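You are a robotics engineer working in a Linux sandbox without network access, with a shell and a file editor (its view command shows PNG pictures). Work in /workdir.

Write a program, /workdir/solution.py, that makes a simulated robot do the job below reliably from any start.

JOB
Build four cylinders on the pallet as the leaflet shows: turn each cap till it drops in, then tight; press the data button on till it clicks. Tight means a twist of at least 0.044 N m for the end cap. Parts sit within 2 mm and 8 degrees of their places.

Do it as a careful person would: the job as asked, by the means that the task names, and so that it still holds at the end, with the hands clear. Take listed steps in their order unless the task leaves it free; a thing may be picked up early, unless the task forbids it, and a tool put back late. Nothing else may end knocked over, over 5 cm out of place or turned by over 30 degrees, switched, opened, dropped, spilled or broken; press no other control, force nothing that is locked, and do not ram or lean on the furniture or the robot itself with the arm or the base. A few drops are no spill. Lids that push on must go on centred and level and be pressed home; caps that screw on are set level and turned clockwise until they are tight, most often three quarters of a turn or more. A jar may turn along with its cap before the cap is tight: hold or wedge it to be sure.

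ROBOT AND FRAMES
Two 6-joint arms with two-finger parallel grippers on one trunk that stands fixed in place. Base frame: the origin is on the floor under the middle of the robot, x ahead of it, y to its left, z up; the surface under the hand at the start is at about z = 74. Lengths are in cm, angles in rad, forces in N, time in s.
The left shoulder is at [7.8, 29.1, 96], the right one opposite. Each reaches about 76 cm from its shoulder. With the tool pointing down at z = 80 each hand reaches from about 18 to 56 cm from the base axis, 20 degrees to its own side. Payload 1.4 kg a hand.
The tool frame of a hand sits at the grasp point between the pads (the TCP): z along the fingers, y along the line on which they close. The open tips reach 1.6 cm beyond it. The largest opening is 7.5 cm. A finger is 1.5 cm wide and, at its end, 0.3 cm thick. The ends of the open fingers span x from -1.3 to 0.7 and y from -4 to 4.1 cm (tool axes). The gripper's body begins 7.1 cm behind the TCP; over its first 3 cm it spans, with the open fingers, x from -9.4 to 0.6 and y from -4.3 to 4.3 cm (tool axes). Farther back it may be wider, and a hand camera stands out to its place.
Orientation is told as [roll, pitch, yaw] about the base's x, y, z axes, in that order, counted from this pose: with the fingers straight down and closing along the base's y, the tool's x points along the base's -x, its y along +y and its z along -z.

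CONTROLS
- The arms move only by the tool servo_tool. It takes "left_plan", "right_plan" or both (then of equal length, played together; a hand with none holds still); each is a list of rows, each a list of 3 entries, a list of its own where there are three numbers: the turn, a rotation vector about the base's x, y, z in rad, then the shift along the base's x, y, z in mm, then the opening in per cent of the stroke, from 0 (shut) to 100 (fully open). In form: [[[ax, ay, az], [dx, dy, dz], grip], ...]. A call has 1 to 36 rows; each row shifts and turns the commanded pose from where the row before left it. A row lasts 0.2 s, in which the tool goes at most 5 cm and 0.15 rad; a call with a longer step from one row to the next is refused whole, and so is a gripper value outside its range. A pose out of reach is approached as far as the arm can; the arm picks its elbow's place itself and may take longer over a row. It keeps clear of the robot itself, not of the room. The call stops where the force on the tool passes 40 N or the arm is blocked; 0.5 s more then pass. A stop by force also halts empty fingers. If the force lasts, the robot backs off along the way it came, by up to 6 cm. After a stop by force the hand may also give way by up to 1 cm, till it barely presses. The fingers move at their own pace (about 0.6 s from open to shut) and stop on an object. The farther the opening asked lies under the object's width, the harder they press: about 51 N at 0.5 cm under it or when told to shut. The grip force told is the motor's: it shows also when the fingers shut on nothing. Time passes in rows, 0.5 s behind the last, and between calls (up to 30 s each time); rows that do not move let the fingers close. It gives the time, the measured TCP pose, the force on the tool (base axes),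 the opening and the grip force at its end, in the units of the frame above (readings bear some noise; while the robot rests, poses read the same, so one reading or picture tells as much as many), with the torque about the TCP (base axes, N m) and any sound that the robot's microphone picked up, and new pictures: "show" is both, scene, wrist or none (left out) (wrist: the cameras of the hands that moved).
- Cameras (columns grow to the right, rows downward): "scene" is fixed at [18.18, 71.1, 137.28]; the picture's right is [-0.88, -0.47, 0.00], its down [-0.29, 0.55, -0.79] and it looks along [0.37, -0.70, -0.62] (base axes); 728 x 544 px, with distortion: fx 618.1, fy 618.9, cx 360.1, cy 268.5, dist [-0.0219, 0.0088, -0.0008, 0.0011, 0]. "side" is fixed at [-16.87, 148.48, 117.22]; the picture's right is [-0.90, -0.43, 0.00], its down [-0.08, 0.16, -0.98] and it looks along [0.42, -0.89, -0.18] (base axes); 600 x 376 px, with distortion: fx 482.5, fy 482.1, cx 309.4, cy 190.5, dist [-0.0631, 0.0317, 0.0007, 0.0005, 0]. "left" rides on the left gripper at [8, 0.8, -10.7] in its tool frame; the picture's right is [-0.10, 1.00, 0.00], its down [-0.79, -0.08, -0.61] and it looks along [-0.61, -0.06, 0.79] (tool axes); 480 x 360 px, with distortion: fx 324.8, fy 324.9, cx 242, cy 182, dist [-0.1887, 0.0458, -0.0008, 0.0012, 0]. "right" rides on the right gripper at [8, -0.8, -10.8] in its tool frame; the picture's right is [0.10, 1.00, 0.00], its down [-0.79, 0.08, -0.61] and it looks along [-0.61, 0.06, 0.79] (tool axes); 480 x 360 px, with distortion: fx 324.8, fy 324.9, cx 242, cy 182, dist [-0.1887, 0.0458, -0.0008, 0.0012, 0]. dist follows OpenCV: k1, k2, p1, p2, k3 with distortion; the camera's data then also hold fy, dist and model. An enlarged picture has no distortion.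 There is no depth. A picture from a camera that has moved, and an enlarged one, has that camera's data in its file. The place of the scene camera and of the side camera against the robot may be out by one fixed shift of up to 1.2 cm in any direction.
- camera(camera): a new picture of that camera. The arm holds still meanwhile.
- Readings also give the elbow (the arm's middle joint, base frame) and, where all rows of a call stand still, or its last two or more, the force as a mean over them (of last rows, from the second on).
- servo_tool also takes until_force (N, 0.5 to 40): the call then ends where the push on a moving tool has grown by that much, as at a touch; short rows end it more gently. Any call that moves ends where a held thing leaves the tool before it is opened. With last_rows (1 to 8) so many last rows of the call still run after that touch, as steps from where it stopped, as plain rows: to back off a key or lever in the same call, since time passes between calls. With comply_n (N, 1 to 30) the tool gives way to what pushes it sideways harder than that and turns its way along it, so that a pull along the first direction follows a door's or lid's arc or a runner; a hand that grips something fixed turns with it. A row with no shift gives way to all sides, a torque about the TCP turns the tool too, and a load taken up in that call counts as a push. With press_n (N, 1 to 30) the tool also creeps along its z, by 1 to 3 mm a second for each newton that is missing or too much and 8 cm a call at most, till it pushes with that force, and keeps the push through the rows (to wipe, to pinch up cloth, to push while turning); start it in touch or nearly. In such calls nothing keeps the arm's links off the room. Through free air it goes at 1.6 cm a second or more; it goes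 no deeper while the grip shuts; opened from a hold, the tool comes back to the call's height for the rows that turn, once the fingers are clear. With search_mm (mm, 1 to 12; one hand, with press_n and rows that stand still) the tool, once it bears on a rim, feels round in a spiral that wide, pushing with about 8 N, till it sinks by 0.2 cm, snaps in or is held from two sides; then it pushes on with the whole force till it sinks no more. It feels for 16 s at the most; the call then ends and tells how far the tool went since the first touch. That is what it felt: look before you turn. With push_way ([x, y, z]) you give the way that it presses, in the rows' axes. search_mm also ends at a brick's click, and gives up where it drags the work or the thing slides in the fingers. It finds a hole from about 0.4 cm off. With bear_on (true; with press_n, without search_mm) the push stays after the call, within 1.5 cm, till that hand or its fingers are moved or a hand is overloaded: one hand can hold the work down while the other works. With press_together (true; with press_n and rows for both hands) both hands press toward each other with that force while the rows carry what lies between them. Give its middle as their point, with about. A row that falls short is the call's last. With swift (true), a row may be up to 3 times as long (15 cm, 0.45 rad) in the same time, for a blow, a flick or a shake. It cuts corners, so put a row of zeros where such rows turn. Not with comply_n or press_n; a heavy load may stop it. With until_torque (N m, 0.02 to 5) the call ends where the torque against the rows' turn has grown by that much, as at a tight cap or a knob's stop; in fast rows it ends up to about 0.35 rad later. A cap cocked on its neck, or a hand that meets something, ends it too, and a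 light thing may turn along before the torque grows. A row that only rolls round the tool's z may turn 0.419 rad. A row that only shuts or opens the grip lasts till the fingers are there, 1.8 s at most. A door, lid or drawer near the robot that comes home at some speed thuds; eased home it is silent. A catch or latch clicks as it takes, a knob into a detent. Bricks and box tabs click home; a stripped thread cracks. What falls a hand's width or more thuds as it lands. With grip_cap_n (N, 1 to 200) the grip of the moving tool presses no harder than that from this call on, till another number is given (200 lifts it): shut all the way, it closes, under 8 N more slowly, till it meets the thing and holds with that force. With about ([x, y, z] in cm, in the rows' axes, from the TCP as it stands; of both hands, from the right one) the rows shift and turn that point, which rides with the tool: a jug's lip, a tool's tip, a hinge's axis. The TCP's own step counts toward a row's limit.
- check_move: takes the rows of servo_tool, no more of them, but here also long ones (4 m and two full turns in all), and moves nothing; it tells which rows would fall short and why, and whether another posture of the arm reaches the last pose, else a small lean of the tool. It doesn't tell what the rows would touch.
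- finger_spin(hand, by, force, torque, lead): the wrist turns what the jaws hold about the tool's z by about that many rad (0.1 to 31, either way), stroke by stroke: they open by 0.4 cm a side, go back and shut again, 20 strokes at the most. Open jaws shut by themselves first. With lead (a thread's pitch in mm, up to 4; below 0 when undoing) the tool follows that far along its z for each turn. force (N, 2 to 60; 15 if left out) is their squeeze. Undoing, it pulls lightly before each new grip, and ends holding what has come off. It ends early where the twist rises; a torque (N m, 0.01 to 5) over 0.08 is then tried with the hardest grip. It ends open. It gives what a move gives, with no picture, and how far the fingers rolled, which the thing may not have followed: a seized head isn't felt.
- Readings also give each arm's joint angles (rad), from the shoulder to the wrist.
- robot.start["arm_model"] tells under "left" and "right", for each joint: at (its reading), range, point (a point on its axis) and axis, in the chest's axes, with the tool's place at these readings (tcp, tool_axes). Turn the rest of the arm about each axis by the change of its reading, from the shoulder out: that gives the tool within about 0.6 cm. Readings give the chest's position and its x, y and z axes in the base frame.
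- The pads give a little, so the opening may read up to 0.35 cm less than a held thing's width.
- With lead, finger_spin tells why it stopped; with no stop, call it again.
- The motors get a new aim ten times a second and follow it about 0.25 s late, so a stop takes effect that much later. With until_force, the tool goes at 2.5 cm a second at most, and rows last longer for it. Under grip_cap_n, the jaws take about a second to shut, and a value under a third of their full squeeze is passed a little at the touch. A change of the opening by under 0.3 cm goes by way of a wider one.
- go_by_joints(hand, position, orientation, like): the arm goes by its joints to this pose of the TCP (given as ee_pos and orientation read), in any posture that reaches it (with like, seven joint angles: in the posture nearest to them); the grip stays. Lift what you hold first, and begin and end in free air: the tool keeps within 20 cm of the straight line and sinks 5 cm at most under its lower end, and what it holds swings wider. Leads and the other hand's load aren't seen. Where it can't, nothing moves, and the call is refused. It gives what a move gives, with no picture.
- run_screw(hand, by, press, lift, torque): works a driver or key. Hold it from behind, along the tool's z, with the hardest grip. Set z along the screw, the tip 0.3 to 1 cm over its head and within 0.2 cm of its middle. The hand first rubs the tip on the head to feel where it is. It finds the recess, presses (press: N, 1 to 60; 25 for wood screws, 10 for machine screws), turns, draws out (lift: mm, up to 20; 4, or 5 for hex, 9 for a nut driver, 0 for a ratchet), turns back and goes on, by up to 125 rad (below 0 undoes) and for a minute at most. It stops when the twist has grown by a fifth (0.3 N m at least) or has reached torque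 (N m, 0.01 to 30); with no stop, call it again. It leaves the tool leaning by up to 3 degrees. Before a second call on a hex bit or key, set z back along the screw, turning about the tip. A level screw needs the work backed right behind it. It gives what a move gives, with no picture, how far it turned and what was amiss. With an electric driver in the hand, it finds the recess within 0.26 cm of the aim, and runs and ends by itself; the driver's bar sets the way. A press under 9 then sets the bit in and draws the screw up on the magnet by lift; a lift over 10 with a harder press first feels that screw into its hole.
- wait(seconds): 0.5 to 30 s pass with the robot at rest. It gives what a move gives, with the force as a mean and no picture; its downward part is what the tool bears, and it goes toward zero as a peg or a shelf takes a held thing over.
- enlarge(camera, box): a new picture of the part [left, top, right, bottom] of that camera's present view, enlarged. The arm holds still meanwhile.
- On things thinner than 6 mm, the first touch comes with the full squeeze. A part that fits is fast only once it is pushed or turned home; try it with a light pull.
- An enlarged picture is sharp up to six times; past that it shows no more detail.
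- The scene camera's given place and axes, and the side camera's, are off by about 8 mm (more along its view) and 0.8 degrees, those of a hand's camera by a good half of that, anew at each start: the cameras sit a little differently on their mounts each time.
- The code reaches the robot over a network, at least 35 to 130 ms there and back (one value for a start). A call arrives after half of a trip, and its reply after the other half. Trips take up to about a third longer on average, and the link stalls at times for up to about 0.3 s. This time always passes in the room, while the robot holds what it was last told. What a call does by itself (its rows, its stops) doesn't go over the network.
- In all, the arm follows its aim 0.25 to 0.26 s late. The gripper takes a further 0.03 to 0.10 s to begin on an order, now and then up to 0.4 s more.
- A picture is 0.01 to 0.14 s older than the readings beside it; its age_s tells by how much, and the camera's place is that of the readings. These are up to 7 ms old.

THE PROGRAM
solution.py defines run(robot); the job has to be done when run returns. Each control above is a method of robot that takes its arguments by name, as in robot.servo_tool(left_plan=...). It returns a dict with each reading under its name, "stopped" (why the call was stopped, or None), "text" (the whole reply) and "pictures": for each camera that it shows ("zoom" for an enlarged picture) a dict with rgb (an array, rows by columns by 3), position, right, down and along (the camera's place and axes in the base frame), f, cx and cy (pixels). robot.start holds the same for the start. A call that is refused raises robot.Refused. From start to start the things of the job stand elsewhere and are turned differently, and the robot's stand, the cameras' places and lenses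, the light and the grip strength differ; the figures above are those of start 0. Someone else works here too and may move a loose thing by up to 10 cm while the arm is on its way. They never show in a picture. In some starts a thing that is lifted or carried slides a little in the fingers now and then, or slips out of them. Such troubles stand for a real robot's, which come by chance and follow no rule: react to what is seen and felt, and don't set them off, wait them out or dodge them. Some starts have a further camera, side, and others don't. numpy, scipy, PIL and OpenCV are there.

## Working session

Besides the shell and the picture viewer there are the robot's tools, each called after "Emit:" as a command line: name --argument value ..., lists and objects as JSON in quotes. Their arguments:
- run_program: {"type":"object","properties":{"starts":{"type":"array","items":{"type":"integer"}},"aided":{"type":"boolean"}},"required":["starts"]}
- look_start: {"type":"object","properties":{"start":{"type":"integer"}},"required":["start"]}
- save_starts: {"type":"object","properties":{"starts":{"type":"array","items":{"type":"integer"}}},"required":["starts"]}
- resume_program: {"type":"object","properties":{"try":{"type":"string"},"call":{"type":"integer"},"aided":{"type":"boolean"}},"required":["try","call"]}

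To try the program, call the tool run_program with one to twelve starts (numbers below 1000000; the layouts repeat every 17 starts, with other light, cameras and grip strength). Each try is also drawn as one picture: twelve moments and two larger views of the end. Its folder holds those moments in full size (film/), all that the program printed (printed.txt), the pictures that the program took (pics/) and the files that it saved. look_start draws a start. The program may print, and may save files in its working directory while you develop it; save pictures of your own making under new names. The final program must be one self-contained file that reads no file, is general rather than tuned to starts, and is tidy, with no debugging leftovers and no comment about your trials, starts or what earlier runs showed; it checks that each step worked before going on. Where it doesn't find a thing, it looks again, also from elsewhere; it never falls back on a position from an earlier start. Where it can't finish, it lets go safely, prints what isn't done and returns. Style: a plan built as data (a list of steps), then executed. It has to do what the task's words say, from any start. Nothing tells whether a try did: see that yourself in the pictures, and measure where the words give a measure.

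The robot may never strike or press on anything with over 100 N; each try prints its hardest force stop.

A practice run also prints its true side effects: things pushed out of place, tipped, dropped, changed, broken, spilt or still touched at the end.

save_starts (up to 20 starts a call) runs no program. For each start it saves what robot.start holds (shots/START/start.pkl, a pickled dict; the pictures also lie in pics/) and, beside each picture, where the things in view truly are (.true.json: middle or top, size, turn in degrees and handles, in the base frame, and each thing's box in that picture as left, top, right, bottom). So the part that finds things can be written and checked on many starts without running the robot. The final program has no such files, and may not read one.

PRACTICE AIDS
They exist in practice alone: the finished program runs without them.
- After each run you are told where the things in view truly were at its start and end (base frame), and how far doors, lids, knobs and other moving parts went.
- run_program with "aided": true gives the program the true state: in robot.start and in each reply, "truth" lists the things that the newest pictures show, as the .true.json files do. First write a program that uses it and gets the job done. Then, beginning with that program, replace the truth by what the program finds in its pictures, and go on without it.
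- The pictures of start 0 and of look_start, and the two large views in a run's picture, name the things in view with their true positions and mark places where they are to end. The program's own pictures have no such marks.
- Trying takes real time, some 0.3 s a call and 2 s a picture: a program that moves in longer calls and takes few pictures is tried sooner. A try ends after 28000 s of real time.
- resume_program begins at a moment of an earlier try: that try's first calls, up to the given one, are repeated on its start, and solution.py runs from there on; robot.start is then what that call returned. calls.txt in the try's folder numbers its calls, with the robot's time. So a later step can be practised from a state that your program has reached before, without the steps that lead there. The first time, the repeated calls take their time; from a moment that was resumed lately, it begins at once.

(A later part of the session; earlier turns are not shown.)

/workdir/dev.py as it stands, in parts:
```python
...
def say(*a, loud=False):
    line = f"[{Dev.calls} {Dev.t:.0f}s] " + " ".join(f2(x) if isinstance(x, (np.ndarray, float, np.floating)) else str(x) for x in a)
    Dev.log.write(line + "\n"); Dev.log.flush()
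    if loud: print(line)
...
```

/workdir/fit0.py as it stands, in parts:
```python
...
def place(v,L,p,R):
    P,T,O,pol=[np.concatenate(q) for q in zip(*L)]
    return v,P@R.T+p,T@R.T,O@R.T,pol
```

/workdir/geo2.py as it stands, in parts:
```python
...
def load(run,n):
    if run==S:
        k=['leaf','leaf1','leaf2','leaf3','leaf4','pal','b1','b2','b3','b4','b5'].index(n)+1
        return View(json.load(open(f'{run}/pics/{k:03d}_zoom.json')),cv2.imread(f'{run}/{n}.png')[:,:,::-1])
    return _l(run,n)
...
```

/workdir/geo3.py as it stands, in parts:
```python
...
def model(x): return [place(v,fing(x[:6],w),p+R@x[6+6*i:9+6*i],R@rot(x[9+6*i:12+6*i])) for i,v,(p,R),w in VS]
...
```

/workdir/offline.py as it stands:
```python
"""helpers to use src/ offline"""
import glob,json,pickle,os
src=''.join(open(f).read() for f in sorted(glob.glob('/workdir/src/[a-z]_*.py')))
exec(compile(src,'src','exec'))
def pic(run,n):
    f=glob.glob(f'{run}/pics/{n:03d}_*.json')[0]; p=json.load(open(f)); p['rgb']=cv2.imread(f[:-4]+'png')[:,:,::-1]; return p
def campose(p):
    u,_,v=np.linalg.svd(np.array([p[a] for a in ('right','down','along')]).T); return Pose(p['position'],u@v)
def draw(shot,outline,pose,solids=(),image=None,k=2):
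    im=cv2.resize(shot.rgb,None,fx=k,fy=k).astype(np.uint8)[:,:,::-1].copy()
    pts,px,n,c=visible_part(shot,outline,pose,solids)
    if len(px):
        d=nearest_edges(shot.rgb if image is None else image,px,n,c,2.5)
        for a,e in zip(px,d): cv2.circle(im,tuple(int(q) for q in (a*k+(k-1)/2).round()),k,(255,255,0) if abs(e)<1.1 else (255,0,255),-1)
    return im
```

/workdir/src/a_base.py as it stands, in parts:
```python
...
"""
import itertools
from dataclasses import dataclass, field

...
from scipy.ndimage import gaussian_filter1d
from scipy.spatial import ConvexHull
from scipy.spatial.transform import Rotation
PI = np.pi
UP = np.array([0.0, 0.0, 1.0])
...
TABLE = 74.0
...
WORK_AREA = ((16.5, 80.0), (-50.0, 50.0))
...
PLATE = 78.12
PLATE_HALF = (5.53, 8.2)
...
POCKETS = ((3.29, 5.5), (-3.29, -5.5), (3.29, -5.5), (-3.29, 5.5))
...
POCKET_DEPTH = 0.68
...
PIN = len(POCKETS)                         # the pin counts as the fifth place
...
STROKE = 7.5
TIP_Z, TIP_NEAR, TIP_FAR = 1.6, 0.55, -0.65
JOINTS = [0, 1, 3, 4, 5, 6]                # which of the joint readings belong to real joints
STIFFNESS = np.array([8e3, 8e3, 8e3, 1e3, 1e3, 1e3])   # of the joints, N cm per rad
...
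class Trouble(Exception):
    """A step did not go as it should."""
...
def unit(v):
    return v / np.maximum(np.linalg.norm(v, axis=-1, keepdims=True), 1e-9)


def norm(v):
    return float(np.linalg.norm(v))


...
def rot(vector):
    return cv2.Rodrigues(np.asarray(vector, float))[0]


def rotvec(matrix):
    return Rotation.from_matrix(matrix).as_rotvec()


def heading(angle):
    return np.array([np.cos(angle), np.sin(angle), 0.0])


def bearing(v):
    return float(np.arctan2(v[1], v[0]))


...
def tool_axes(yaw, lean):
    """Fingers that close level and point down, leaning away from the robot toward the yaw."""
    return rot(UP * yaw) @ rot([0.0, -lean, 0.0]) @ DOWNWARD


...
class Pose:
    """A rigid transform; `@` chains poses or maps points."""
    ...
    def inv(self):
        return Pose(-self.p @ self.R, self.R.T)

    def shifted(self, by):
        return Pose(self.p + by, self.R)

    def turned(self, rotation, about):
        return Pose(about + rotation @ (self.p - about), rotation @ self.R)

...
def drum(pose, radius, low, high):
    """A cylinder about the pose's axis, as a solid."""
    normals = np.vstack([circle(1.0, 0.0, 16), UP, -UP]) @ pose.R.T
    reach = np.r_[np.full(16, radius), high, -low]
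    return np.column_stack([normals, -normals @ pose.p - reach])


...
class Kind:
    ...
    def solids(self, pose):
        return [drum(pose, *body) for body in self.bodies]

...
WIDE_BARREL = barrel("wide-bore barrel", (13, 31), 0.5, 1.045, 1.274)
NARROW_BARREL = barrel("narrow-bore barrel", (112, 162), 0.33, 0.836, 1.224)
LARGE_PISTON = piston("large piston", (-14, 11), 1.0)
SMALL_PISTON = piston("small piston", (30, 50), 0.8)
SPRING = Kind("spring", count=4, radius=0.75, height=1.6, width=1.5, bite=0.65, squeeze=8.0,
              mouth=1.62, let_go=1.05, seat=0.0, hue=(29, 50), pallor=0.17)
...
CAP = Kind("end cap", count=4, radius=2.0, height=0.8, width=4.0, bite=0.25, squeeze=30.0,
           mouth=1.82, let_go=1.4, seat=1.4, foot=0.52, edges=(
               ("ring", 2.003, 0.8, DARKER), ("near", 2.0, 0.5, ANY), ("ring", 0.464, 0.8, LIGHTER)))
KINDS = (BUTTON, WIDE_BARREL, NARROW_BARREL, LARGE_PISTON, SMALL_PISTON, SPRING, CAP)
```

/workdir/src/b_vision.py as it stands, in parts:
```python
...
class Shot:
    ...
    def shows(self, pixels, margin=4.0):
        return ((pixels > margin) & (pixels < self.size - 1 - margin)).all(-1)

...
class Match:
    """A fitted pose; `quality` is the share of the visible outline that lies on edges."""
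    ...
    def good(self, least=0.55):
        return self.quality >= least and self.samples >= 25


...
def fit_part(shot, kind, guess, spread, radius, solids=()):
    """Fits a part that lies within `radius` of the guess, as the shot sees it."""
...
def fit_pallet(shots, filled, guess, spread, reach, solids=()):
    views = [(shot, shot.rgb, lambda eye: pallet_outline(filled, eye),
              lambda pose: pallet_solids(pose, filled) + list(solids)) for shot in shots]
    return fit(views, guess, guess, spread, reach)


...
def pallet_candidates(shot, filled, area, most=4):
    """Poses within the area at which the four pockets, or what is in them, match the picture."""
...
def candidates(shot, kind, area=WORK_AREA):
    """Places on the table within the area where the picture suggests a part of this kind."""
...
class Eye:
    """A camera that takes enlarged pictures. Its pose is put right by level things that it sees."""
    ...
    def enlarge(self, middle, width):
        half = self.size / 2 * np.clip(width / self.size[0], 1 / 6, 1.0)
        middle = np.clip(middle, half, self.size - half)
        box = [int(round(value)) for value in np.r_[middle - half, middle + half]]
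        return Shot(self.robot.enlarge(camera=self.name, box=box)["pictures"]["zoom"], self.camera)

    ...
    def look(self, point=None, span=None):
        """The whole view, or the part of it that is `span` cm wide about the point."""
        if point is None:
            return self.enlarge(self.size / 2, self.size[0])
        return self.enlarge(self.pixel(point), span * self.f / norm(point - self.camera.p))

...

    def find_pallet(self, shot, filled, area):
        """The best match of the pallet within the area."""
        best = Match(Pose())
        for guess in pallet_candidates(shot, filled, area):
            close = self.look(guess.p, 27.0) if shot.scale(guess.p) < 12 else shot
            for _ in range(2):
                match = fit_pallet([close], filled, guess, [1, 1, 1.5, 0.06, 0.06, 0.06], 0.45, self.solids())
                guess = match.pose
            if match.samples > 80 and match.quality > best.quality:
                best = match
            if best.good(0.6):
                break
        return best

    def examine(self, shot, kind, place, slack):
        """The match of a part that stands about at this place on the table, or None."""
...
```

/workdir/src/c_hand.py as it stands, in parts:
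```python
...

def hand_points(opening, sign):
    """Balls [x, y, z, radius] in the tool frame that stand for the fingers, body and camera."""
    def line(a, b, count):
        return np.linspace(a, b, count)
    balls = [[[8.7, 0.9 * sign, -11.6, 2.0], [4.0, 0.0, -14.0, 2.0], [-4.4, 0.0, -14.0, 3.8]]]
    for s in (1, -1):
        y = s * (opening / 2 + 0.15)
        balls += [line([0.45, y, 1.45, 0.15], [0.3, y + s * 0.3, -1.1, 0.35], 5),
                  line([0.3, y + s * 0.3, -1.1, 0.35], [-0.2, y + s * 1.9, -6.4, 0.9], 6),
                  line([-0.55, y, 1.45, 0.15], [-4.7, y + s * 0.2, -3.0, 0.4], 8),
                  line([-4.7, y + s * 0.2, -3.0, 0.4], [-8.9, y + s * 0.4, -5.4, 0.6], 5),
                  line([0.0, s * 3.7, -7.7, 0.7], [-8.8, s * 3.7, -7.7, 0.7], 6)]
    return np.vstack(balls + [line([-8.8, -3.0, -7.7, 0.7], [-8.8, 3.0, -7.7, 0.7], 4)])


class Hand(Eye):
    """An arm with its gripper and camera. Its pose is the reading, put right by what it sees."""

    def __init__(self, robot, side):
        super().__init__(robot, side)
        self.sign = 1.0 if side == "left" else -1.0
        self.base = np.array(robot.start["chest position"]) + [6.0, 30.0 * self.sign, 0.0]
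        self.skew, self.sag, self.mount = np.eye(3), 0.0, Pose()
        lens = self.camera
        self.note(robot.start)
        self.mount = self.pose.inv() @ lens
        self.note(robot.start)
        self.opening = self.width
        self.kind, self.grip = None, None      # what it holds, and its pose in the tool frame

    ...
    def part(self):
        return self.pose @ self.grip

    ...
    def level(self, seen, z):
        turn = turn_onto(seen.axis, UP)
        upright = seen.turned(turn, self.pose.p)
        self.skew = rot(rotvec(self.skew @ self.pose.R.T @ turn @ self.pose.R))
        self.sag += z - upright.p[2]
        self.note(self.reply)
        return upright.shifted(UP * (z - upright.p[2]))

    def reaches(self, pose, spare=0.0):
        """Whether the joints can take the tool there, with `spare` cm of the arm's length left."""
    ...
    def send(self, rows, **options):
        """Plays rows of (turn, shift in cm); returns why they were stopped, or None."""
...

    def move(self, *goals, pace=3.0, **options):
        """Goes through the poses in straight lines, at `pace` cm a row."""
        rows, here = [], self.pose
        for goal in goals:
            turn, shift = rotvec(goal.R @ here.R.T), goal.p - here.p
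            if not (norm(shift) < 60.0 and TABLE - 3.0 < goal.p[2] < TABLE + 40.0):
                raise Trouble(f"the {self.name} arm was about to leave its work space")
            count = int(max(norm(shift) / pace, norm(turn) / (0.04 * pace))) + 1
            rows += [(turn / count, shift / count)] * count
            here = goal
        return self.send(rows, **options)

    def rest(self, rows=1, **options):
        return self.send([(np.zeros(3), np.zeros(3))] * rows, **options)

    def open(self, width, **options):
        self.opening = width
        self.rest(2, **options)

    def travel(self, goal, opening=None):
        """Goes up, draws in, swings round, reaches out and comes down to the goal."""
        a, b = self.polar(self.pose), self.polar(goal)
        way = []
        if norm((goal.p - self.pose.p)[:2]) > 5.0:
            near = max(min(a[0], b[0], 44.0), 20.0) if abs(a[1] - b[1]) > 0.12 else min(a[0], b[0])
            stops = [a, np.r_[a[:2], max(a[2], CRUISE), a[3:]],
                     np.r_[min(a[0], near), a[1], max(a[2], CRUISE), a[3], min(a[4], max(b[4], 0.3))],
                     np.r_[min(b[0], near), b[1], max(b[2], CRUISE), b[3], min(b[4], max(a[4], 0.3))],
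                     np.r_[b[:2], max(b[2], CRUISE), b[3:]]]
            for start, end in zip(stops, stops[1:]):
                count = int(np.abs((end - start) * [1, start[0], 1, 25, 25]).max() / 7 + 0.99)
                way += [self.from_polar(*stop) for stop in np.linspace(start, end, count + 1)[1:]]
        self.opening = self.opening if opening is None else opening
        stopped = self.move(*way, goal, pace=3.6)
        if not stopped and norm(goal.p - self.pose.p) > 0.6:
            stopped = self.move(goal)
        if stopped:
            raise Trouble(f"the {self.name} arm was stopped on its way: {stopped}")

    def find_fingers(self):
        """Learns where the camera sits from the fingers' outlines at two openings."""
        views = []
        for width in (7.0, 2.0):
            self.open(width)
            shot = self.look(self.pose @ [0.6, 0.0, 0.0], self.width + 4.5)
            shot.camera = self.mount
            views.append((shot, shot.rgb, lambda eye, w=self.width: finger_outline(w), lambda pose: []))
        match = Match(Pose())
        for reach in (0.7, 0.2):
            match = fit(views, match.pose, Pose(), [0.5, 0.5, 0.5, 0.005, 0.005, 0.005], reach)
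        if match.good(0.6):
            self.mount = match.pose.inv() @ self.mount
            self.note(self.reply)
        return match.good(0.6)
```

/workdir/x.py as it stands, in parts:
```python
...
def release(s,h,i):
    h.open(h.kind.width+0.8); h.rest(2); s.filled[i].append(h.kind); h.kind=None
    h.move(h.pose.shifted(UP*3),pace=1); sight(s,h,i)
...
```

```bash
cd /workdir; python3 - <<'E'
s=open('src/c_hand.py').read()
s=s.replace('''class Hand(Eye):''','''def linkage(model, angles):
    """The tool's pose at these joint angles, by the robot's arm model, and its Jacobian."""
    chain, axes, points = Pose(), [], []
    for joint, angle in zip(JOINTS, angles):
        axis, point = unit(np.array(model["axis"][joint])), np.array(model["point"][joint])
        axes.append(chain.R @ axis)
        points.append(chain @ point)
        chain = chain @ Pose().turned(rot(axis * (angle - model["at"][joint])), point)
    tool = chain @ Pose(model["tcp"], rot(rotvec(np.transpose(model["tool_axes"]))))
    return tool, np.vstack([np.cross(axes, tool.p - points).T, np.transpose(axes)])


def rows_between(a, b, pace):
    """Rows of (turn, shift) that lead from one pose to the other at `pace` cm a row."""
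    turn, shift = rotvec(b.R @ a.R.T), b.p - a.p
    if not (norm(shift) < 60.0 and TABLE - 3.0 < b.p[2] < TABLE + 40.0):
        raise Trouble("an arm was about to leave its work space")
    count = int(max(norm(shift) / pace, norm(turn) / min(0.08 * pace, 0.14))) + 1
    return [(turn / count, shift / count)] * count


class Hand(Eye):''')
s=s.replace('''        self.skew, self.sag, self.mount = np.eye(3), 0.0, Pose()
''','''        self.model = robot.start["arm_model"][side]
        self.skew, self.sag, self.mount = np.eye(3), 0.0, Pose()
        self.load = 0.0                        # the force with which it is told to press down
''')
a=s.index('    def move(self'); b=s.index('    def rest(self')
s=s[:a]+'''    def move(self, *goals, pace=3.0):
        """Goes through the poses in straight lines, at `pace` cm a row."""
        way = (self.pose,) + goals
        stopped = self.send([row for a, b in zip(way, way[1:]) for row in rows_between(a, b, pace)])
        if stopped:
            raise Trouble(f"the {self.name} arm was stopped: {stopped}")

    def aim(self, goal, load):
        """Where to send the soft arm so that the fingertips, held at the goal, press with the load."""
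        angles = np.array(self.reply[f"{self.name}_joint angles"])[JOINTS]
        tool, jacobian = linkage(self.model, angles)
        wanted = Pose(tool.p + goal.p - self.pose.p, goal.R @ self.pose.R.T @ tool.R)
        for _ in range(5):
            miss = np.r_[wanted.p - tool.p, rotvec(wanted.R @ tool.R.T)]
            angles = angles + np.clip(np.linalg.lstsq(jacobian, miss, rcond=None)[0], -0.3, 0.3)
            tool, jacobian = linkage(self.model, angles)
        wrench = -load * np.r_[UP, np.cross(TIP_Z * goal.axis, UP)]
        sprung, _ = linkage(self.model, angles + jacobian.T @ wrench / STIFFNESS)
        return Pose(goal.p + sprung.p - tool.p, sprung.R @ tool.R.T @ goal.R)

    def press(self, *stages, pace=0.6, **options):
        """Goes through (pose, load) stages, pressing straight down; returns why it stopped, or None."""
        way = [self.aim(*stage) for stage in ((self.pose, self.load),) + stages]
        stopped = self.send([row for a, b in zip(way, way[1:]) for row in rows_between(a, b, pace)],
                            **options)
        self.load = 0.0 if stopped else stages[-1][1]
        return stopped

'''+s[b:]
a=s.index('        stopped = self.move(*way, goal, pace=3.6)'); b=s.index('    def find_fingers')
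s=s[:a]+'''        self.move(*way, goal, pace=3.6)
        if norm(goal.p - self.pose.p) > 2.5:
            raise Trouble(f"the {self.name} arm did not get where it was sent")

'''+s[b:]
open('src/c_hand.py','w').write(s)
E
cat > src/d_route.py <<'E'


# -------------------------------------------------------------------------------------- routes

LEANS = np.arange(-0.2, 0.81, 0.1)
SWINGS = np.arange(-1.75, 1.76, 0.25)      # the hand's yaw beyond the line from its shoulder
SWEEP = np.array([0.78, 0.26, -0.26, -0.78])   # the yaws at which a cap is tried on its barrel
GAPE = 1.6                                 # how much wider than a part the fingers open for it
HOVER = 5.0


@dataclass(eq=False)
class Loose:
    """A part that stands on the table."""
    kind: Kind
    place: np.ndarray


@dataclass
class Carry:
    """One hand takes a part at one yaw and puts it down at another; its lean stays the same."""
    cost: float
    hand: Hand
    lean: float
    take: float
    put: float
    to: np.ndarray


def grasp_pose(kind, place, yaw, lean):
    """The tool's pose with a part that stands at the place between the fingertips."""
    axes = tool_axes(yaw, lean)
    pinch = [0.3 * np.clip(lean / 0.35, -1, 1), 0.0, TIP_Z]
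    return Pose(place + UP * (kind.height - kind.bite) - axes @ pinch, axes)


def backed_off(pose, distance):
    return pose.shifted(distance * unit(UP - pose.axis))


def box_distance(points, low, high):
    beyond = np.maximum(np.subtract(low, points), np.subtract(points, high))
    return np.linalg.norm(beyond.clip(0.0), axis=-1) + beyond.max(-1).clip(None, 0.0)


class Room:
    """What a hand has to keep clear of: the robot's beam, the pallet and the parts."""

    def __init__(self, pallet, filled, loose):
        self.pallet = pallet
        posts = [[*part.place[:2], part.kind.radius, TABLE + part.kind.height] for part in loose]
        posts += [[*(pallet @ np.r_[centre, 0.0])[:2], parts[0].radius, PLATE + parts[-1].seat + parts[-1].height]
                  for centre, parts in zip(POCKETS + ((0.0, 0.0),), filled) if parts]
        self.posts = np.reshape(posts, (-1, 4))

    def clearance(self, hand, pose, opening, at):
        """The least gap about the hand, leaving out what stands at the point that it works on."""
        balls = hand_points(opening, hand.sign)
        points, radii = pose @ balls[:, :3], balls[:, 3]
        gaps = [box_distance(points, [-20.0, -42.0, 0.0], [16.0, 42.0, 85.5]) - 1.0,
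                np.where(balls[:, 2] < -5.0, points[:, 2] - TABLE - 1.0, np.inf)]
        if at[2] < TABLE + 1.0:
            half = np.r_[np.add(PLATE_HALF, 0.1), 0.0]
            gaps.append(box_distance(self.pallet.inv() @ points, -half - 5.0 * UP, half))
        for x, y, radius, top in self.posts:
            if np.hypot(x - at[0], y - at[1]) > 1.5:
                aside = np.hypot(points[:, 0] - x, points[:, 1] - y) - radius
                gaps.append(box_distance(np.column_stack([aside, points[:, 2] - top]), -np.inf, 0.0))
        return float((np.min(gaps, axis=0) - radii).min())

    def strain(self, hand, kind, place, swing, lean):
        """How awkward it is to hold the part at the place in this way; infinite where it can't be."""
        yaw = bearing(place - hand.base) + swing
        pose = grasp_pose(kind, place, yaw, lean)
        on_table = place[2] < TABLE + 1.0
        above = backed_off(pose, HOVER) if on_table else pose.shifted(UP * 4.0)
        if not (hand.reaches(pose, 1.0) and hand.reaches(above, 0.5)):
            return np.inf
        gap = min(self.clearance(hand, pose, kind.width + GAPE, place),
                  self.clearance(hand, above, kind.width + GAPE, place) - 0.7)
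        if on_table and place[0] > self.pallet.p[0] + 4.0:     # the leaflet may lean right behind it
            body = pose @ np.array([[-9.4, -4.3, -7.1], [-9.4, 4.3, -7.1]]) - place
            gap = min(gap, max(0.3, (3.5 + 0.3 * body[:, 2] - body[:, 0]).min()))
        if gap < 0.1:
            return np.inf
        return 0.35 * swing ** 2 + 2.0 * max(0.0, 1.4 - gap) ** 2

    def best_yaws(self, hand, kind, place):
        """For each lean, the least strain and the yaw that has it."""
        best = []
        for lean in LEANS:
            if kind is CAP and place[2] > TABLE + 1.0:
                options = [(max(self.strain(hand, kind, place, swing, lean) for swing in SWEEP), 0.0)]
            else:
                options = [(self.strain(hand, kind, place, swing, lean), swing) for swing in SWINGS]
            strain, swing = min(options)
            best.append((strain, bearing(place - hand.base) + swing))
        return best

    def carries(self, hands, kind, start, end):
        """The ways to take a part from one place to another, the best first."""
        ways = []
        for hand in hands:
            takes, puts = self.best_yaws(hand, kind, start), self.best_yaws(hand, kind, end)
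            for lean, (first, take), (second, put) in zip(LEANS, takes, puts):
                steep = 12.0 if end[2] > TABLE + 1.0 else 4.0
                cost = first + second + abs(lean - 0.2) + steep * max(0.0, lean - 0.35) ** 2
                ways.append(Carry(cost + 0.01 * norm(end - hand.base), hand, lean, take, put, end))
        return sorted((way for way in ways if way.cost < np.inf), key=lambda way: way.cost)

    def free_spots(self, places, near, most=3):
        """Open spots between the given places on the table, not far from a point."""
        spots = []
        for a, b in itertools.combinations_with_replacement(places, 2):
            spot = (a + b) / 2
            room = min([norm(spot[:2] - post[:2]) - post[2] for post in self.posts]
                       + [box_distance((self.pallet.inv() @ spot)[:2], -np.array(PLATE_HALF), PLATE_HALF)])
            if room > 4.0 and 24.0 < spot[0] < self.pallet.p[0] + 4.0:
                spots.append((norm(spot - near) - 3.0 * min(room, 7.0), len(spots), spot))
        chosen = []
        for *_, spot in sorted(spots):
            if len(chosen) < most and all(norm(spot - other) > 7.0 for other in chosen):
                chosen.append(spot)
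        return chosen
E
cat > t5.py <<'E'
from offline import *; import time
NAMES={k.name:k for k in KINDS}; NAMES['coil spring']=SPRING
for n in range(17):
    S=pickle.load(open(f'shots/{n}/start.pkl','rb'))
    class R: start=S
    H=[Hand(R,'left'),Hand(R,'right')]; T={}
    for g in glob.glob(f'shots/{n}/pics/*.true.json'):
        d=json.load(open(g)); d=d['things'] if isinstance(d,dict) else d
        for t in d: T[tuple(t['centre'])]=t
    T=list(T.values()); p=[t for t in T if 'pallet' in t['name']][0]; pal=Pose([*p['centre'][:2],PLATE],rot(UP*np.radians(p['yaw'])))
    L=[Loose(NAMES[t['name']],np.r_[t['centre'][:2],TABLE]) for t in T if t is not p]; filled=[[] for _ in range(5)]; out=[]; t0=time.time()
    for kind,i in [(WIDE_BARREL,0),(WIDE_BARREL,1),(NARROW_BARREL,2),(NARROW_BARREL,3),(LARGE_PISTON,0),(LARGE_PISTON,1),(SMALL_PISTON,2),(SMALL_PISTON,3)]+[(SPRING,i) for i in range(4)]+[(CAP,i) for i in range(4)]:
        room=Room(pal,filled,L); end=pal@np.r_[POCKETS[i],kind.seat]
        C=[(w[0],l) for l in L if l.kind is kind for w in [room.carries(H,kind,l.place,end)] if w]
        if C:
            w,l=min(C,key=lambda c:c[0].cost); out.append(f"{w.hand.name[0]}{w.lean:.1f}/{w.cost:.1f}"); L.remove(l)
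        else:
            l=[l for l in L if l.kind is kind]; out.append('RELAY' if l else '-'); L=[x for x in L if x not in l[:1]]
        filled[i].append(kind)
    print(n,' '.join(out),round(time.time()-t0))
E
python3 t5.py
```

```text
0 l0.2/0.5 l0.6/1.8 l0.5/1.2 l0.4/0.8 l0.2/0.5 l0.6/1.8 l0.5/1.2 l0.2/0.7 l0.2/0.5 l0.6/1.8 l0.5/1.2 r0.4/0.8 l0.3/0.8 l0.8/5.0 RELAY - 10
1 l0.2/0.5 l0.4/0.7 l0.2/0.4 r0.3/0.8 r0.2/0.4 l0.2/0.5 l0.2/0.4 l0.4/0.8 r0.2/0.4 l0.2/0.5 l0.2/0.5 r0.4/0.7 r0.2/0.6 l0.2/0.7 r0.1/0.9 - 17
2 r0.2/0.5 l0.7/2.6 r0.4/0.8 RELAY r0.2/0.5 r0.6/1.9 r0.4/0.8 r0.5/1.2 r0.2/0.5 r0.6/1.8 r0.4/0.8 r0.5/1.2 r0.3/0.9 r0.8/4.9 r0.4/1.0 - 8
3 l0.2/0.5 l0.4/0.8 l0.2/0.5 l0.4/0.8 l0.2/0.5 l0.2/0.5 l0.2/0.5 r0.2/0.5 r0.2/0.4 r0.2/0.6 r0.4/0.7 r0.4/0.7 r0.2/0.6 r0.4/1.0 l0.4/1.0 - 14
4 l0.2/0.5 l0.5/1.2 l0.4/0.8 l0.6/1.7 l0.2/0.5 l0.5/1.2 l0.4/0.8 l0.4/0.8 l0.2/0.5 l0.5/1.2 r0.8/5.6 r0.3/0.7 l0.2/0.7 l0.7/2.8 l0.5/1.4 - 10
5 r0.2/0.5 r-0.2/0.9 r0.4/0.7 l0.4/0.8 r0.2/0.5 r-0.2/0.8 r0.2/0.4 r0.2/0.5 r0.2/0.5 r0.2/0.5 r0.4/0.7 r0.3/0.7 r0.2/0.7 r0.4/0.8 r0.4/0.9 - 15
6 r0.2/0.5 l0.2/0.5 r0.2/0.5 r0.4/0.8 l0.4/0.8 l0.4/0.7 l0.4/0.7 r0.5/1.1 r0.2/0.4 l0.2/0.5 r0.4/0.8 r0.5/1.1 r0.1/0.8 r0.4/1.1 r0.4/1.1 - 13
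7 l0.2/0.4 l0.2/0.6 l0.2/0.6 l-0.2/1.5 l0.2/0.5 l0.4/0.7 l0.2/0.4 l0.0/0.9 l0.2/0.4 l0.3/0.7 l0.4/0.6 r0.4/0.8 l0.2/0.7 l0.0/1.6 l-0.2/2.1 - 14
8 r0.2/0.4 l0.4/0.8 l0.4/0.7 r0.4/0.8 r0.0/0.6 l-0.1/0.9 l0.2/0.4 r0.3/0.6 r0.2/0.4 r0.2/0.5 r0.4/0.7 r-0.1/0.8 r0.2/0.6 l0.2/0.8 r0.4/0.9 - 15
9 l0.2/0.4 l0.4/0.7 l0.2/0.5 l0.4/0.6 l0.2/0.5 l0.4/0.7 r0.2/0.5 l0.4/0.7 l0.3/0.6 r0.4/0.6 r0.4/0.7 l0.4/0.7 l0.2/0.6 r0.4/0.9 r0.4/0.9 - 14
10 l0.2/0.5 l0.2/0.6 l0.4/0.7 l0.4/0.8 r0.2/0.4 l0.4/0.7 l0.2/0.5 l0.2/0.7 r0.2/0.4 l0.2/0.5 r-0.1/0.8 r-0.2/2.2 r0.4/0.9 r0.4/1.0 l0.4/0.9 - 16
11 l0.2/0.5 l0.2/0.5 l0.2/0.4 l0.4/0.7 l0.2/0.5 l0.2/0.5 l0.2/0.4 l0.4/0.7 l0.2/0.5 l0.2/0.5 l0.2/0.4 l0.2/0.5 l0.2/0.7 l0.2/0.7 l0.6/1.8 - 15
12 l0.4/0.8 l0.5/1.1 l0.2/0.5 l0.6/1.8 r0.2/0.5 l0.4/0.8 l0.2/0.5 r0.6/1.7 r0.2/0.5 l0.4/0.8 r0.2/0.7 r0.5/1.1 r0.2/0.7 l0.4/1.0 r0.4/1.0 - 10
13 l0.5/1.2 l0.2/0.5 l0.2/0.5 l0.5/1.2 l0.5/1.2 l0.2/0.5 l0.2/0.5 l0.4/0.8 l0.5/1.2 l0.2/0.5 l0.4/0.7 r0.8/3.9 l0.6/2.0 r0.6/2.0 r0.4/1.1 - 10
14 l0.5/1.0 l0.7/2.6 l0.2/0.5 l0.2/0.5 l0.4/0.7 l0.4/0.8 l0.2/0.5 l0.2/0.5 l0.2/0.5 l0.2/0.5 l0.2/0.5 l0.4/0.8 l0.2/0.7 l0.4/0.9 l0.4/1.0 - 12
15 r0.2/0.5 l0.4/0.7 l0.2/0.5 l0.2/0.6 l0.2/0.5 l0.2/0.4 l-0.2/0.9 l-0.2/3.5 l0.2/0.5 r0.2/0.6 r0.4/0.7 l-0.2/1.3 l0.2/0.7 r0.4/1.0 l-0.2/1.3 - 15
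16 l0.5/1.2 l0.4/0.8 l0.2/0.5 r0.5/1.3 r0.2/0.5 r0.3/0.7 l0.2/0.6 r0.4/0.8 r0.2/0.5 r0.3/0.7 r0.2/0.5 r0.4/0.8 r0.4/1.0 r0.4/1.3 r0.8/4.7 - 11
```

```bash
cd /workdir; python3 - <<'E'
s=open('src/d_route.py').read()
a=s.index('    def clearance(self'); b=s.index('    def strain(self')
s=s[:a]+'''    def clearance(self, hand, pose, opening, at):
        """The least gap about the hand, leaving out what stands at the point that it works on."""
        balls = hand_points(opening, hand.sign)
        points, radii = pose @ balls[:, :3], balls[:, 3]
        posts = self.posts[np.linalg.norm(self.posts[:, :2] - at[:2], axis=1) > 1.5, None]
        aside = np.linalg.norm(points[:, :2] - posts[..., :2], axis=-1) - posts[..., 2]
        gaps = [box_distance(points, [-20.0, -42.0, 0.0], [16.0, 42.0, 85.5]) - 1.0,
                np.where(balls[:, 2] < -5.0, points[:, 2] - TABLE - 1.0, np.inf),
                *box_distance(np.stack([aside, points[:, 2] - posts[..., 3]], -1), -np.inf, 0.0)]
        if at[2] < TABLE + 1.0:
            half = np.r_[np.add(PLATE_HALF, 0.1), 0.0]
            gaps.append(box_distance(self.pallet.inv() @ points, -half - 5.0 * UP, half))
        return float((np.min(gaps, axis=0) - radii).min())

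'''+s[b:]
s=s.replace('''pose.shifted(UP * 4.0)
        if not (hand.reaches(pose, 1.0) and hand.reaches(above, 0.5)):''','''pose.shifted(UP * 3.0)
        if not (hand.reaches(pose, 0.8) and hand.reaches(above, 0.3)):''')
a=s.index('    def best_yaws'); b=s.index('    def carries')
s=s[:a]+'''    def best_yaws(self, hand, kind, place):
        """For each lean, the least strain and the yaw that has it."""
        key = hand.name, kind.name, tuple(place)
        if key not in self.known:
            if kind is CAP and place[2] > TABLE + 1.0:
                best = [(max(self.strain(hand, kind, place, swing, lean) for swing in SWEEP), SWEEP[0])
                        for lean in LEANS]
            else:
                best = [min((self.strain(hand, kind, place, swing, lean), swing) for swing in SWINGS)
                        for lean in LEANS]
            self.known[key] = [(strain, bearing(place - hand.base) + swing) for strain, swing in best]
        return self.known[key]

'''+s[b:]
s=s.replace('''        self.pallet = pallet
''','''        self.pallet, self.known = pallet, {}
''')
open('src/d_route.py','w').write(s)
s=open('src/c_hand.py').read()
s=s.replace('def hand_points(','@functools.lru_cache(maxsize=64)\ndef hand_points(')
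open('src/c_hand.py','w').write(s)
s=open('src/a_base.py').read()
s=s.replace('import itertools\nfrom dataclasses import dataclass, field','import functools\nimport itertools\nfrom dataclasses import dataclass').replace('from scipy.spatial import ConvexHull','from scipy.optimize import linear_sum_assignment\nfrom scipy.spatial import ConvexHull')
open('src/a_base.py','w').write(s)
s=open('src/b_vision.py').read()
s=s.replace('''    def find_pallet(self, shot, filled, area):
        """The best match of the pallet within the area."""
        best = Match(Pose())
        for guess in pallet_candidates(shot, filled, area):
''','''    def find_pallet(self, shot, filled, area, facing):
        """The best match of the pallet within the area, turned by halves so as to face that way."""
        best = Match(Pose())
        for guess in pallet_candidates(shot, filled, area):
            if guess.R[:, 0] @ facing < 0:
                guess = guess @ Pose(R=rot(UP * PI))
''')
open('src/b_vision.py','w').write(s)
E
cat > src/e_job.py <<'E'


# ----------------------------------------------------------------------------------------- job

# Poses of the left hand as Hand.polar gives them; those of the right hand are their mirror images.
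PARK = (19.0, 0.55, 100.0, -0.25, 0.19)
LOOKOUTS = ((24.0, -0.45, 100.0, 0.0, 0.3), (24.0, -0.7, 101.0, 0.0, -0.05),
            (20.0, 0.0, 101.0, 0.0, 0.0), (38.0, -0.3, 99.0, 0.0, 0.3), (38.0, -0.8, 97.0, 0.0, 0.15))
TIGHT = 0.044                              # N m
STILL = np.zeros(3)


def around(point, reach):
    return [(value - reach, value + reach) for value in point[:2]]


class Job:
    """What is known of the table, and the moves that the steps of the plan are made of."""

    def __init__(self, robot):
        self.hands = [Hand(robot, side) for side in ("left", "right")]
        self.scene = Eye(robot, "scene")
        self.pallet = None
        self.filled = [[] for _ in range(PIN + 1)]     # the kinds that sit at each place
        self.loose = []
        self.stands = []                               # wherever a part has stood on the table
        self.mirages = []                              # sightings that a closer look did not bear out
        self.busy = None                               # the hand that is not parked

    # ---- finding things

    def missing(self):
        """The kinds of which more are needed than are known."""
        known = [part.kind for part in self.loose] + sum(self.filled, [])
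        return [kind for kind in KINDS if known.count(kind) < kind.count]

    def viewpoints(self):
        """Yields cameras, each after it has got a new view of the table."""
        self.take_over(None)
        yield self.scene
        for lookout in LOOKOUTS:
            for hand in self.hands:
                self.take_over(hand)
                hand.travel(hand.mirrored(*lookout), STROKE)
                yield hand

    def survey(self, enough):
        """Looks for the pallet and the missing parts from one viewpoint after another."""
        for eye in self.viewpoints():
            if self.find_pallet(eye, WORK_AREA) or self.pallet is not None:
                self.scan(eye)
                if enough():
                    return

    def find_pallet(self, eye, area):
        facing = heading(0.0) if self.pallet is None else self.pallet.R[:, 0]
        match = eye.find_pallet(eye.look(), self.filled, area, facing)
        if match.good():
            self.pallet = eye.level(match.pose, PLATE)
        return match.good()

    def scan(self, eye):
        """Goes over the camera's view piece by piece and notes the missing parts that it shows."""
        tried, found = [], []
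        area = [(max(WORK_AREA[0][0], self.pallet.p[0] - 32.0), self.pallet.p[0] + 27.0),
                (self.pallet.p[1] - 48.0, self.pallet.p[1] + 48.0)]
        for middle in itertools.product((0.5, 0.2, 0.8), repeat=2):
            shot = eye.enlarge(eye.size * middle, 0.4 * eye.size[0])
            for kind in self.missing():
                for place in candidates(shot, kind, area):
                    if any(other is kind and norm(place - seen) < 1.5 for other, seen in tried):
                        continue
                    tried.append((kind, place))
                    match = None if self.is_known(kind, place) else eye.examine(shot, kind, place, 1.0)
                    if match and not self.is_known(kind, match.pose.p):
                        found.append(self.note(kind, eye.grounded(match.pose.p)))
            if not self.missing():
                break
        return found

    def is_known(self, kind, place):
        """Whether a sighting is on the pallet, at a known part, or has twice proved false."""
        on_pallet = (np.abs((self.pallet.inv() @ place)[:2]) < PLATE_HALF).all()
        known = any(norm((part.place - place)[:2]) < (3.2 if part.kind is kind else 2.0) for part in self.loose)
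        return on_pallet or known or sum(other is kind and norm((seen - place)[:2]) < 3.2
                                         for other, seen in self.mirages) > 1

    def note(self, kind, place):
        self.loose.append(Loose(kind, place))
        self.stands.append(place)
        return self.loose[-1]

    def spot(self, place, height):
        """The point at this height over the plate in the middle of a pocket, or on the pin."""
        return self.pallet @ np.r_[(POCKETS + ((0.0, 0.0),))[place], height]

    def track_pallet(self, hand):
        """Fits the pallet anew in the view of a hand that has moved only a little."""
        shot = hand.look()
        match = fit_pallet([shot], self.filled, self.pallet, [0.5, 0.5, 0.5, 0.02, 0.02, 0.02], 0.35,
                           hand.solids())
        if not match.good(0.6):
            match = max(match, hand.find_pallet(shot, self.filled, around(self.pallet.p, 4.0),
                                                self.pallet.R[:, 0]), key=lambda m: m.quality)
        if not match.good(0.5):
            raise Trouble("the pallet is not where it was")
        self.pallet = hand.level(match.pose, PLATE)

    def sight(self, hand, place):
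        """Looks at a place and at the held part; returns the place's middle at the plate's height."""
        self.track_pallet(hand)
        middle = self.spot(place, 0.0)
        shot = hand.look(middle + UP * (hand.kind.mouth + 0.5), 7.5 + max(0.0, hand.part.p[2] - PLATE - 3.0))
        hand.check_hold(shot)
        if self.filled[place]:
            base = Pose(self.spot(place, -POCKET_DEPTH))
            match = fit_part(shot, self.filled[place][0], base, [0.08, 0.08, 0.03, 0.005, 0.005, 1.0], 0.15,
                             hand.solids() + [drum(self.pallet, 20.0, -3.0, 0.0)])
            if match.good(0.6):
                middle[:2] = match.pose.p[:2]
        return middle

    # ---- carrying

    def take_over(self, hand):
        """Makes this hand the one that works; the other is parked."""
        if self.busy not in (None, hand):
            self.busy.travel(self.busy.mirrored(*PARK))
        self.busy = hand

    def room(self):
        return Room(self.pallet, self.filled, self.loose)

    def choose(self, kind, place):
        """The part for this place and its carries, leaving the other places parts that suit them."""
        if not any(part.kind is kind for part in self.loose):
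            self.survey(lambda: any(part.kind is kind for part in self.loose))
        parts = [part for part in self.loose if part.kind is kind]
        if not parts:
            raise Trouble(f"no {kind.name} was found")
        room = self.room()
        places = [place] + [step.place for step in PLAN if step.kind is kind and step.place != place
                            and kind not in self.filled[step.place]]
        ends = [self.spot(other, kind.seat) for other in places[:len(parts)]]
        costs = [[min([way.cost for way in room.carries(self.hands, kind, part.place, end)] + [4.0])
                  for part in parts] for end in ends]
        part = parts[linear_sum_assignment(costs)[1][0]]
        routes = [[way] for way in room.carries(self.hands, kind, part.place, ends[0])[:1]]
        if not routes or routes[0][0].cost > 2.0:
            for spot in room.free_spots(self.stands, (part.place + ends[0]) / 2):
                routes += [[first, second] for first in room.carries(self.hands, kind, part.place, spot)[:1]
                           for second in room.carries(self.hands, kind, spot, ends[0])[:1]]
        if not routes:
            raise Trouble(f"no way was found to carry the {kind.name}")
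        return part, min(routes, key=lambda route: route[-1].cost + 0.3 * route[0].cost + 0.8 * len(route))

    def fetch(self, kind, place):
        """Ends with a part of this kind held above the place; returns the carry that got it there."""
        part, route = self.choose(kind, place)
        for way in route:
            self.pick(way, part)
            if way is not route[-1]:
                part = self.set_down(way.hand, way.to, way.put, way.lean)
        self.bring(way.hand, place, way.put, way.lean)
        return way

    def pick(self, way, part):
        hand, kind = way.hand, part.kind
        self.take_over(hand)
        self.loose.remove(part)
        hand.travel(backed_off(grasp_pose(kind, part.place, way.take, way.lean), HOVER), kind.width + GAPE)
        seen = hand.find_part(kind, part.place)
        if seen is None:
            self.mirages.append((kind, part.place))
            raise Trouble(f"the {kind.name} is not where it was seen")
        hand.grasp(kind, seen, way.take, way.lean)

    def set_down(self, hand, spot, yaw, lean):
        """Stands the held part on the table and notes it there."""
        kind = hand.kind
        hand.travel(backed_off(grasp_pose(kind, spot, yaw, lean), HOVER))
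        hand.check_hold()
        for height in (1.2, -0.3):
            hand.move(hand.placing(spot + UP * height), pace=1.0)
        place = np.r_[hand.part.p[:2], TABLE]
        hand.release()
        hand.move(backed_off(hand.pose, HOVER), pace=1.5)
        seen = hand.find_part(kind, place)
        if seen is None:
            raise Trouble(f"the {kind.name} was lost in setting it down")
        return self.note(kind, seen.p)

    def bring(self, hand, place, yaw, lean):
        """Takes the held part to well above its place, wherever the pallet now stands."""
        for _ in range(3):
            was = self.spot(place, 0.0)
            hand.travel(grasp_pose(hand.kind, was + UP * max(hand.kind.mouth + 2.0, 3.6), yaw, lean))
            if not self.find_pallet(hand, around(self.pallet.p, 14.0)):
                raise Trouble("the pallet is not where it was")
            if norm(self.spot(place, 0.0) - was) < 3.0:
                return

    # ---- fitting

    def try_in(self, hand, place, tries):
        """Sets the held part on its place again and again, each time put right by what is seen.

        Returns whether it has gone in; if not, it is left clear of the rim.
        """
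        kind, clear, deep = hand.kind, 0.9, 0.55
        middle = self.sight(hand, place)
        hand.move(hand.placing(middle + UP * (kind.mouth + clear + 0.5)), pace=1.0)
        hand.come_down(STILL, 0.5)
        middle = self.sight(hand, place)
        way_down = hand.part.p[2] - middle[2] - kind.mouth + deep
        rise = 0.6
        for _ in range(tries):
            goal = hand.placing(np.r_[middle[:2], hand.part.p[2]])
            hand.come_down(goal.p - hand.pose.p, way_down + (0.6 if rise == 0.6 else 0.0), rise,
                           rotvec(goal.R @ hand.pose.R.T))
            way_down = rise = clear + deep
            middle = self.sight(hand, place)
            say("peck", kind.name, hand.part.p - middle - UP * kind.mouth, np.degrees(hand.part.axis[:2]))
            if hand.part.p[2] - middle[2] < kind.mouth - 0.25:
                return True
        hand.move(hand.pose.shifted(UP * rise), pace=0.8)
        return False
E
python3 - <<'E'
s=open('/workdir/src/b_vision.py').read()
s=s.replace('''    def find_pallet(self''','''    def grounded(self, point):
        """Where the line of sight through the point meets the table."""
        ray = point - self.camera.p
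        return self.camera.p + ray * (TABLE - self.camera.p[2]) / ray[2]

    def find_pallet(self''')
open('/workdir/src/b_vision.py','w').write(s)
E
```

```text
(no output)
```

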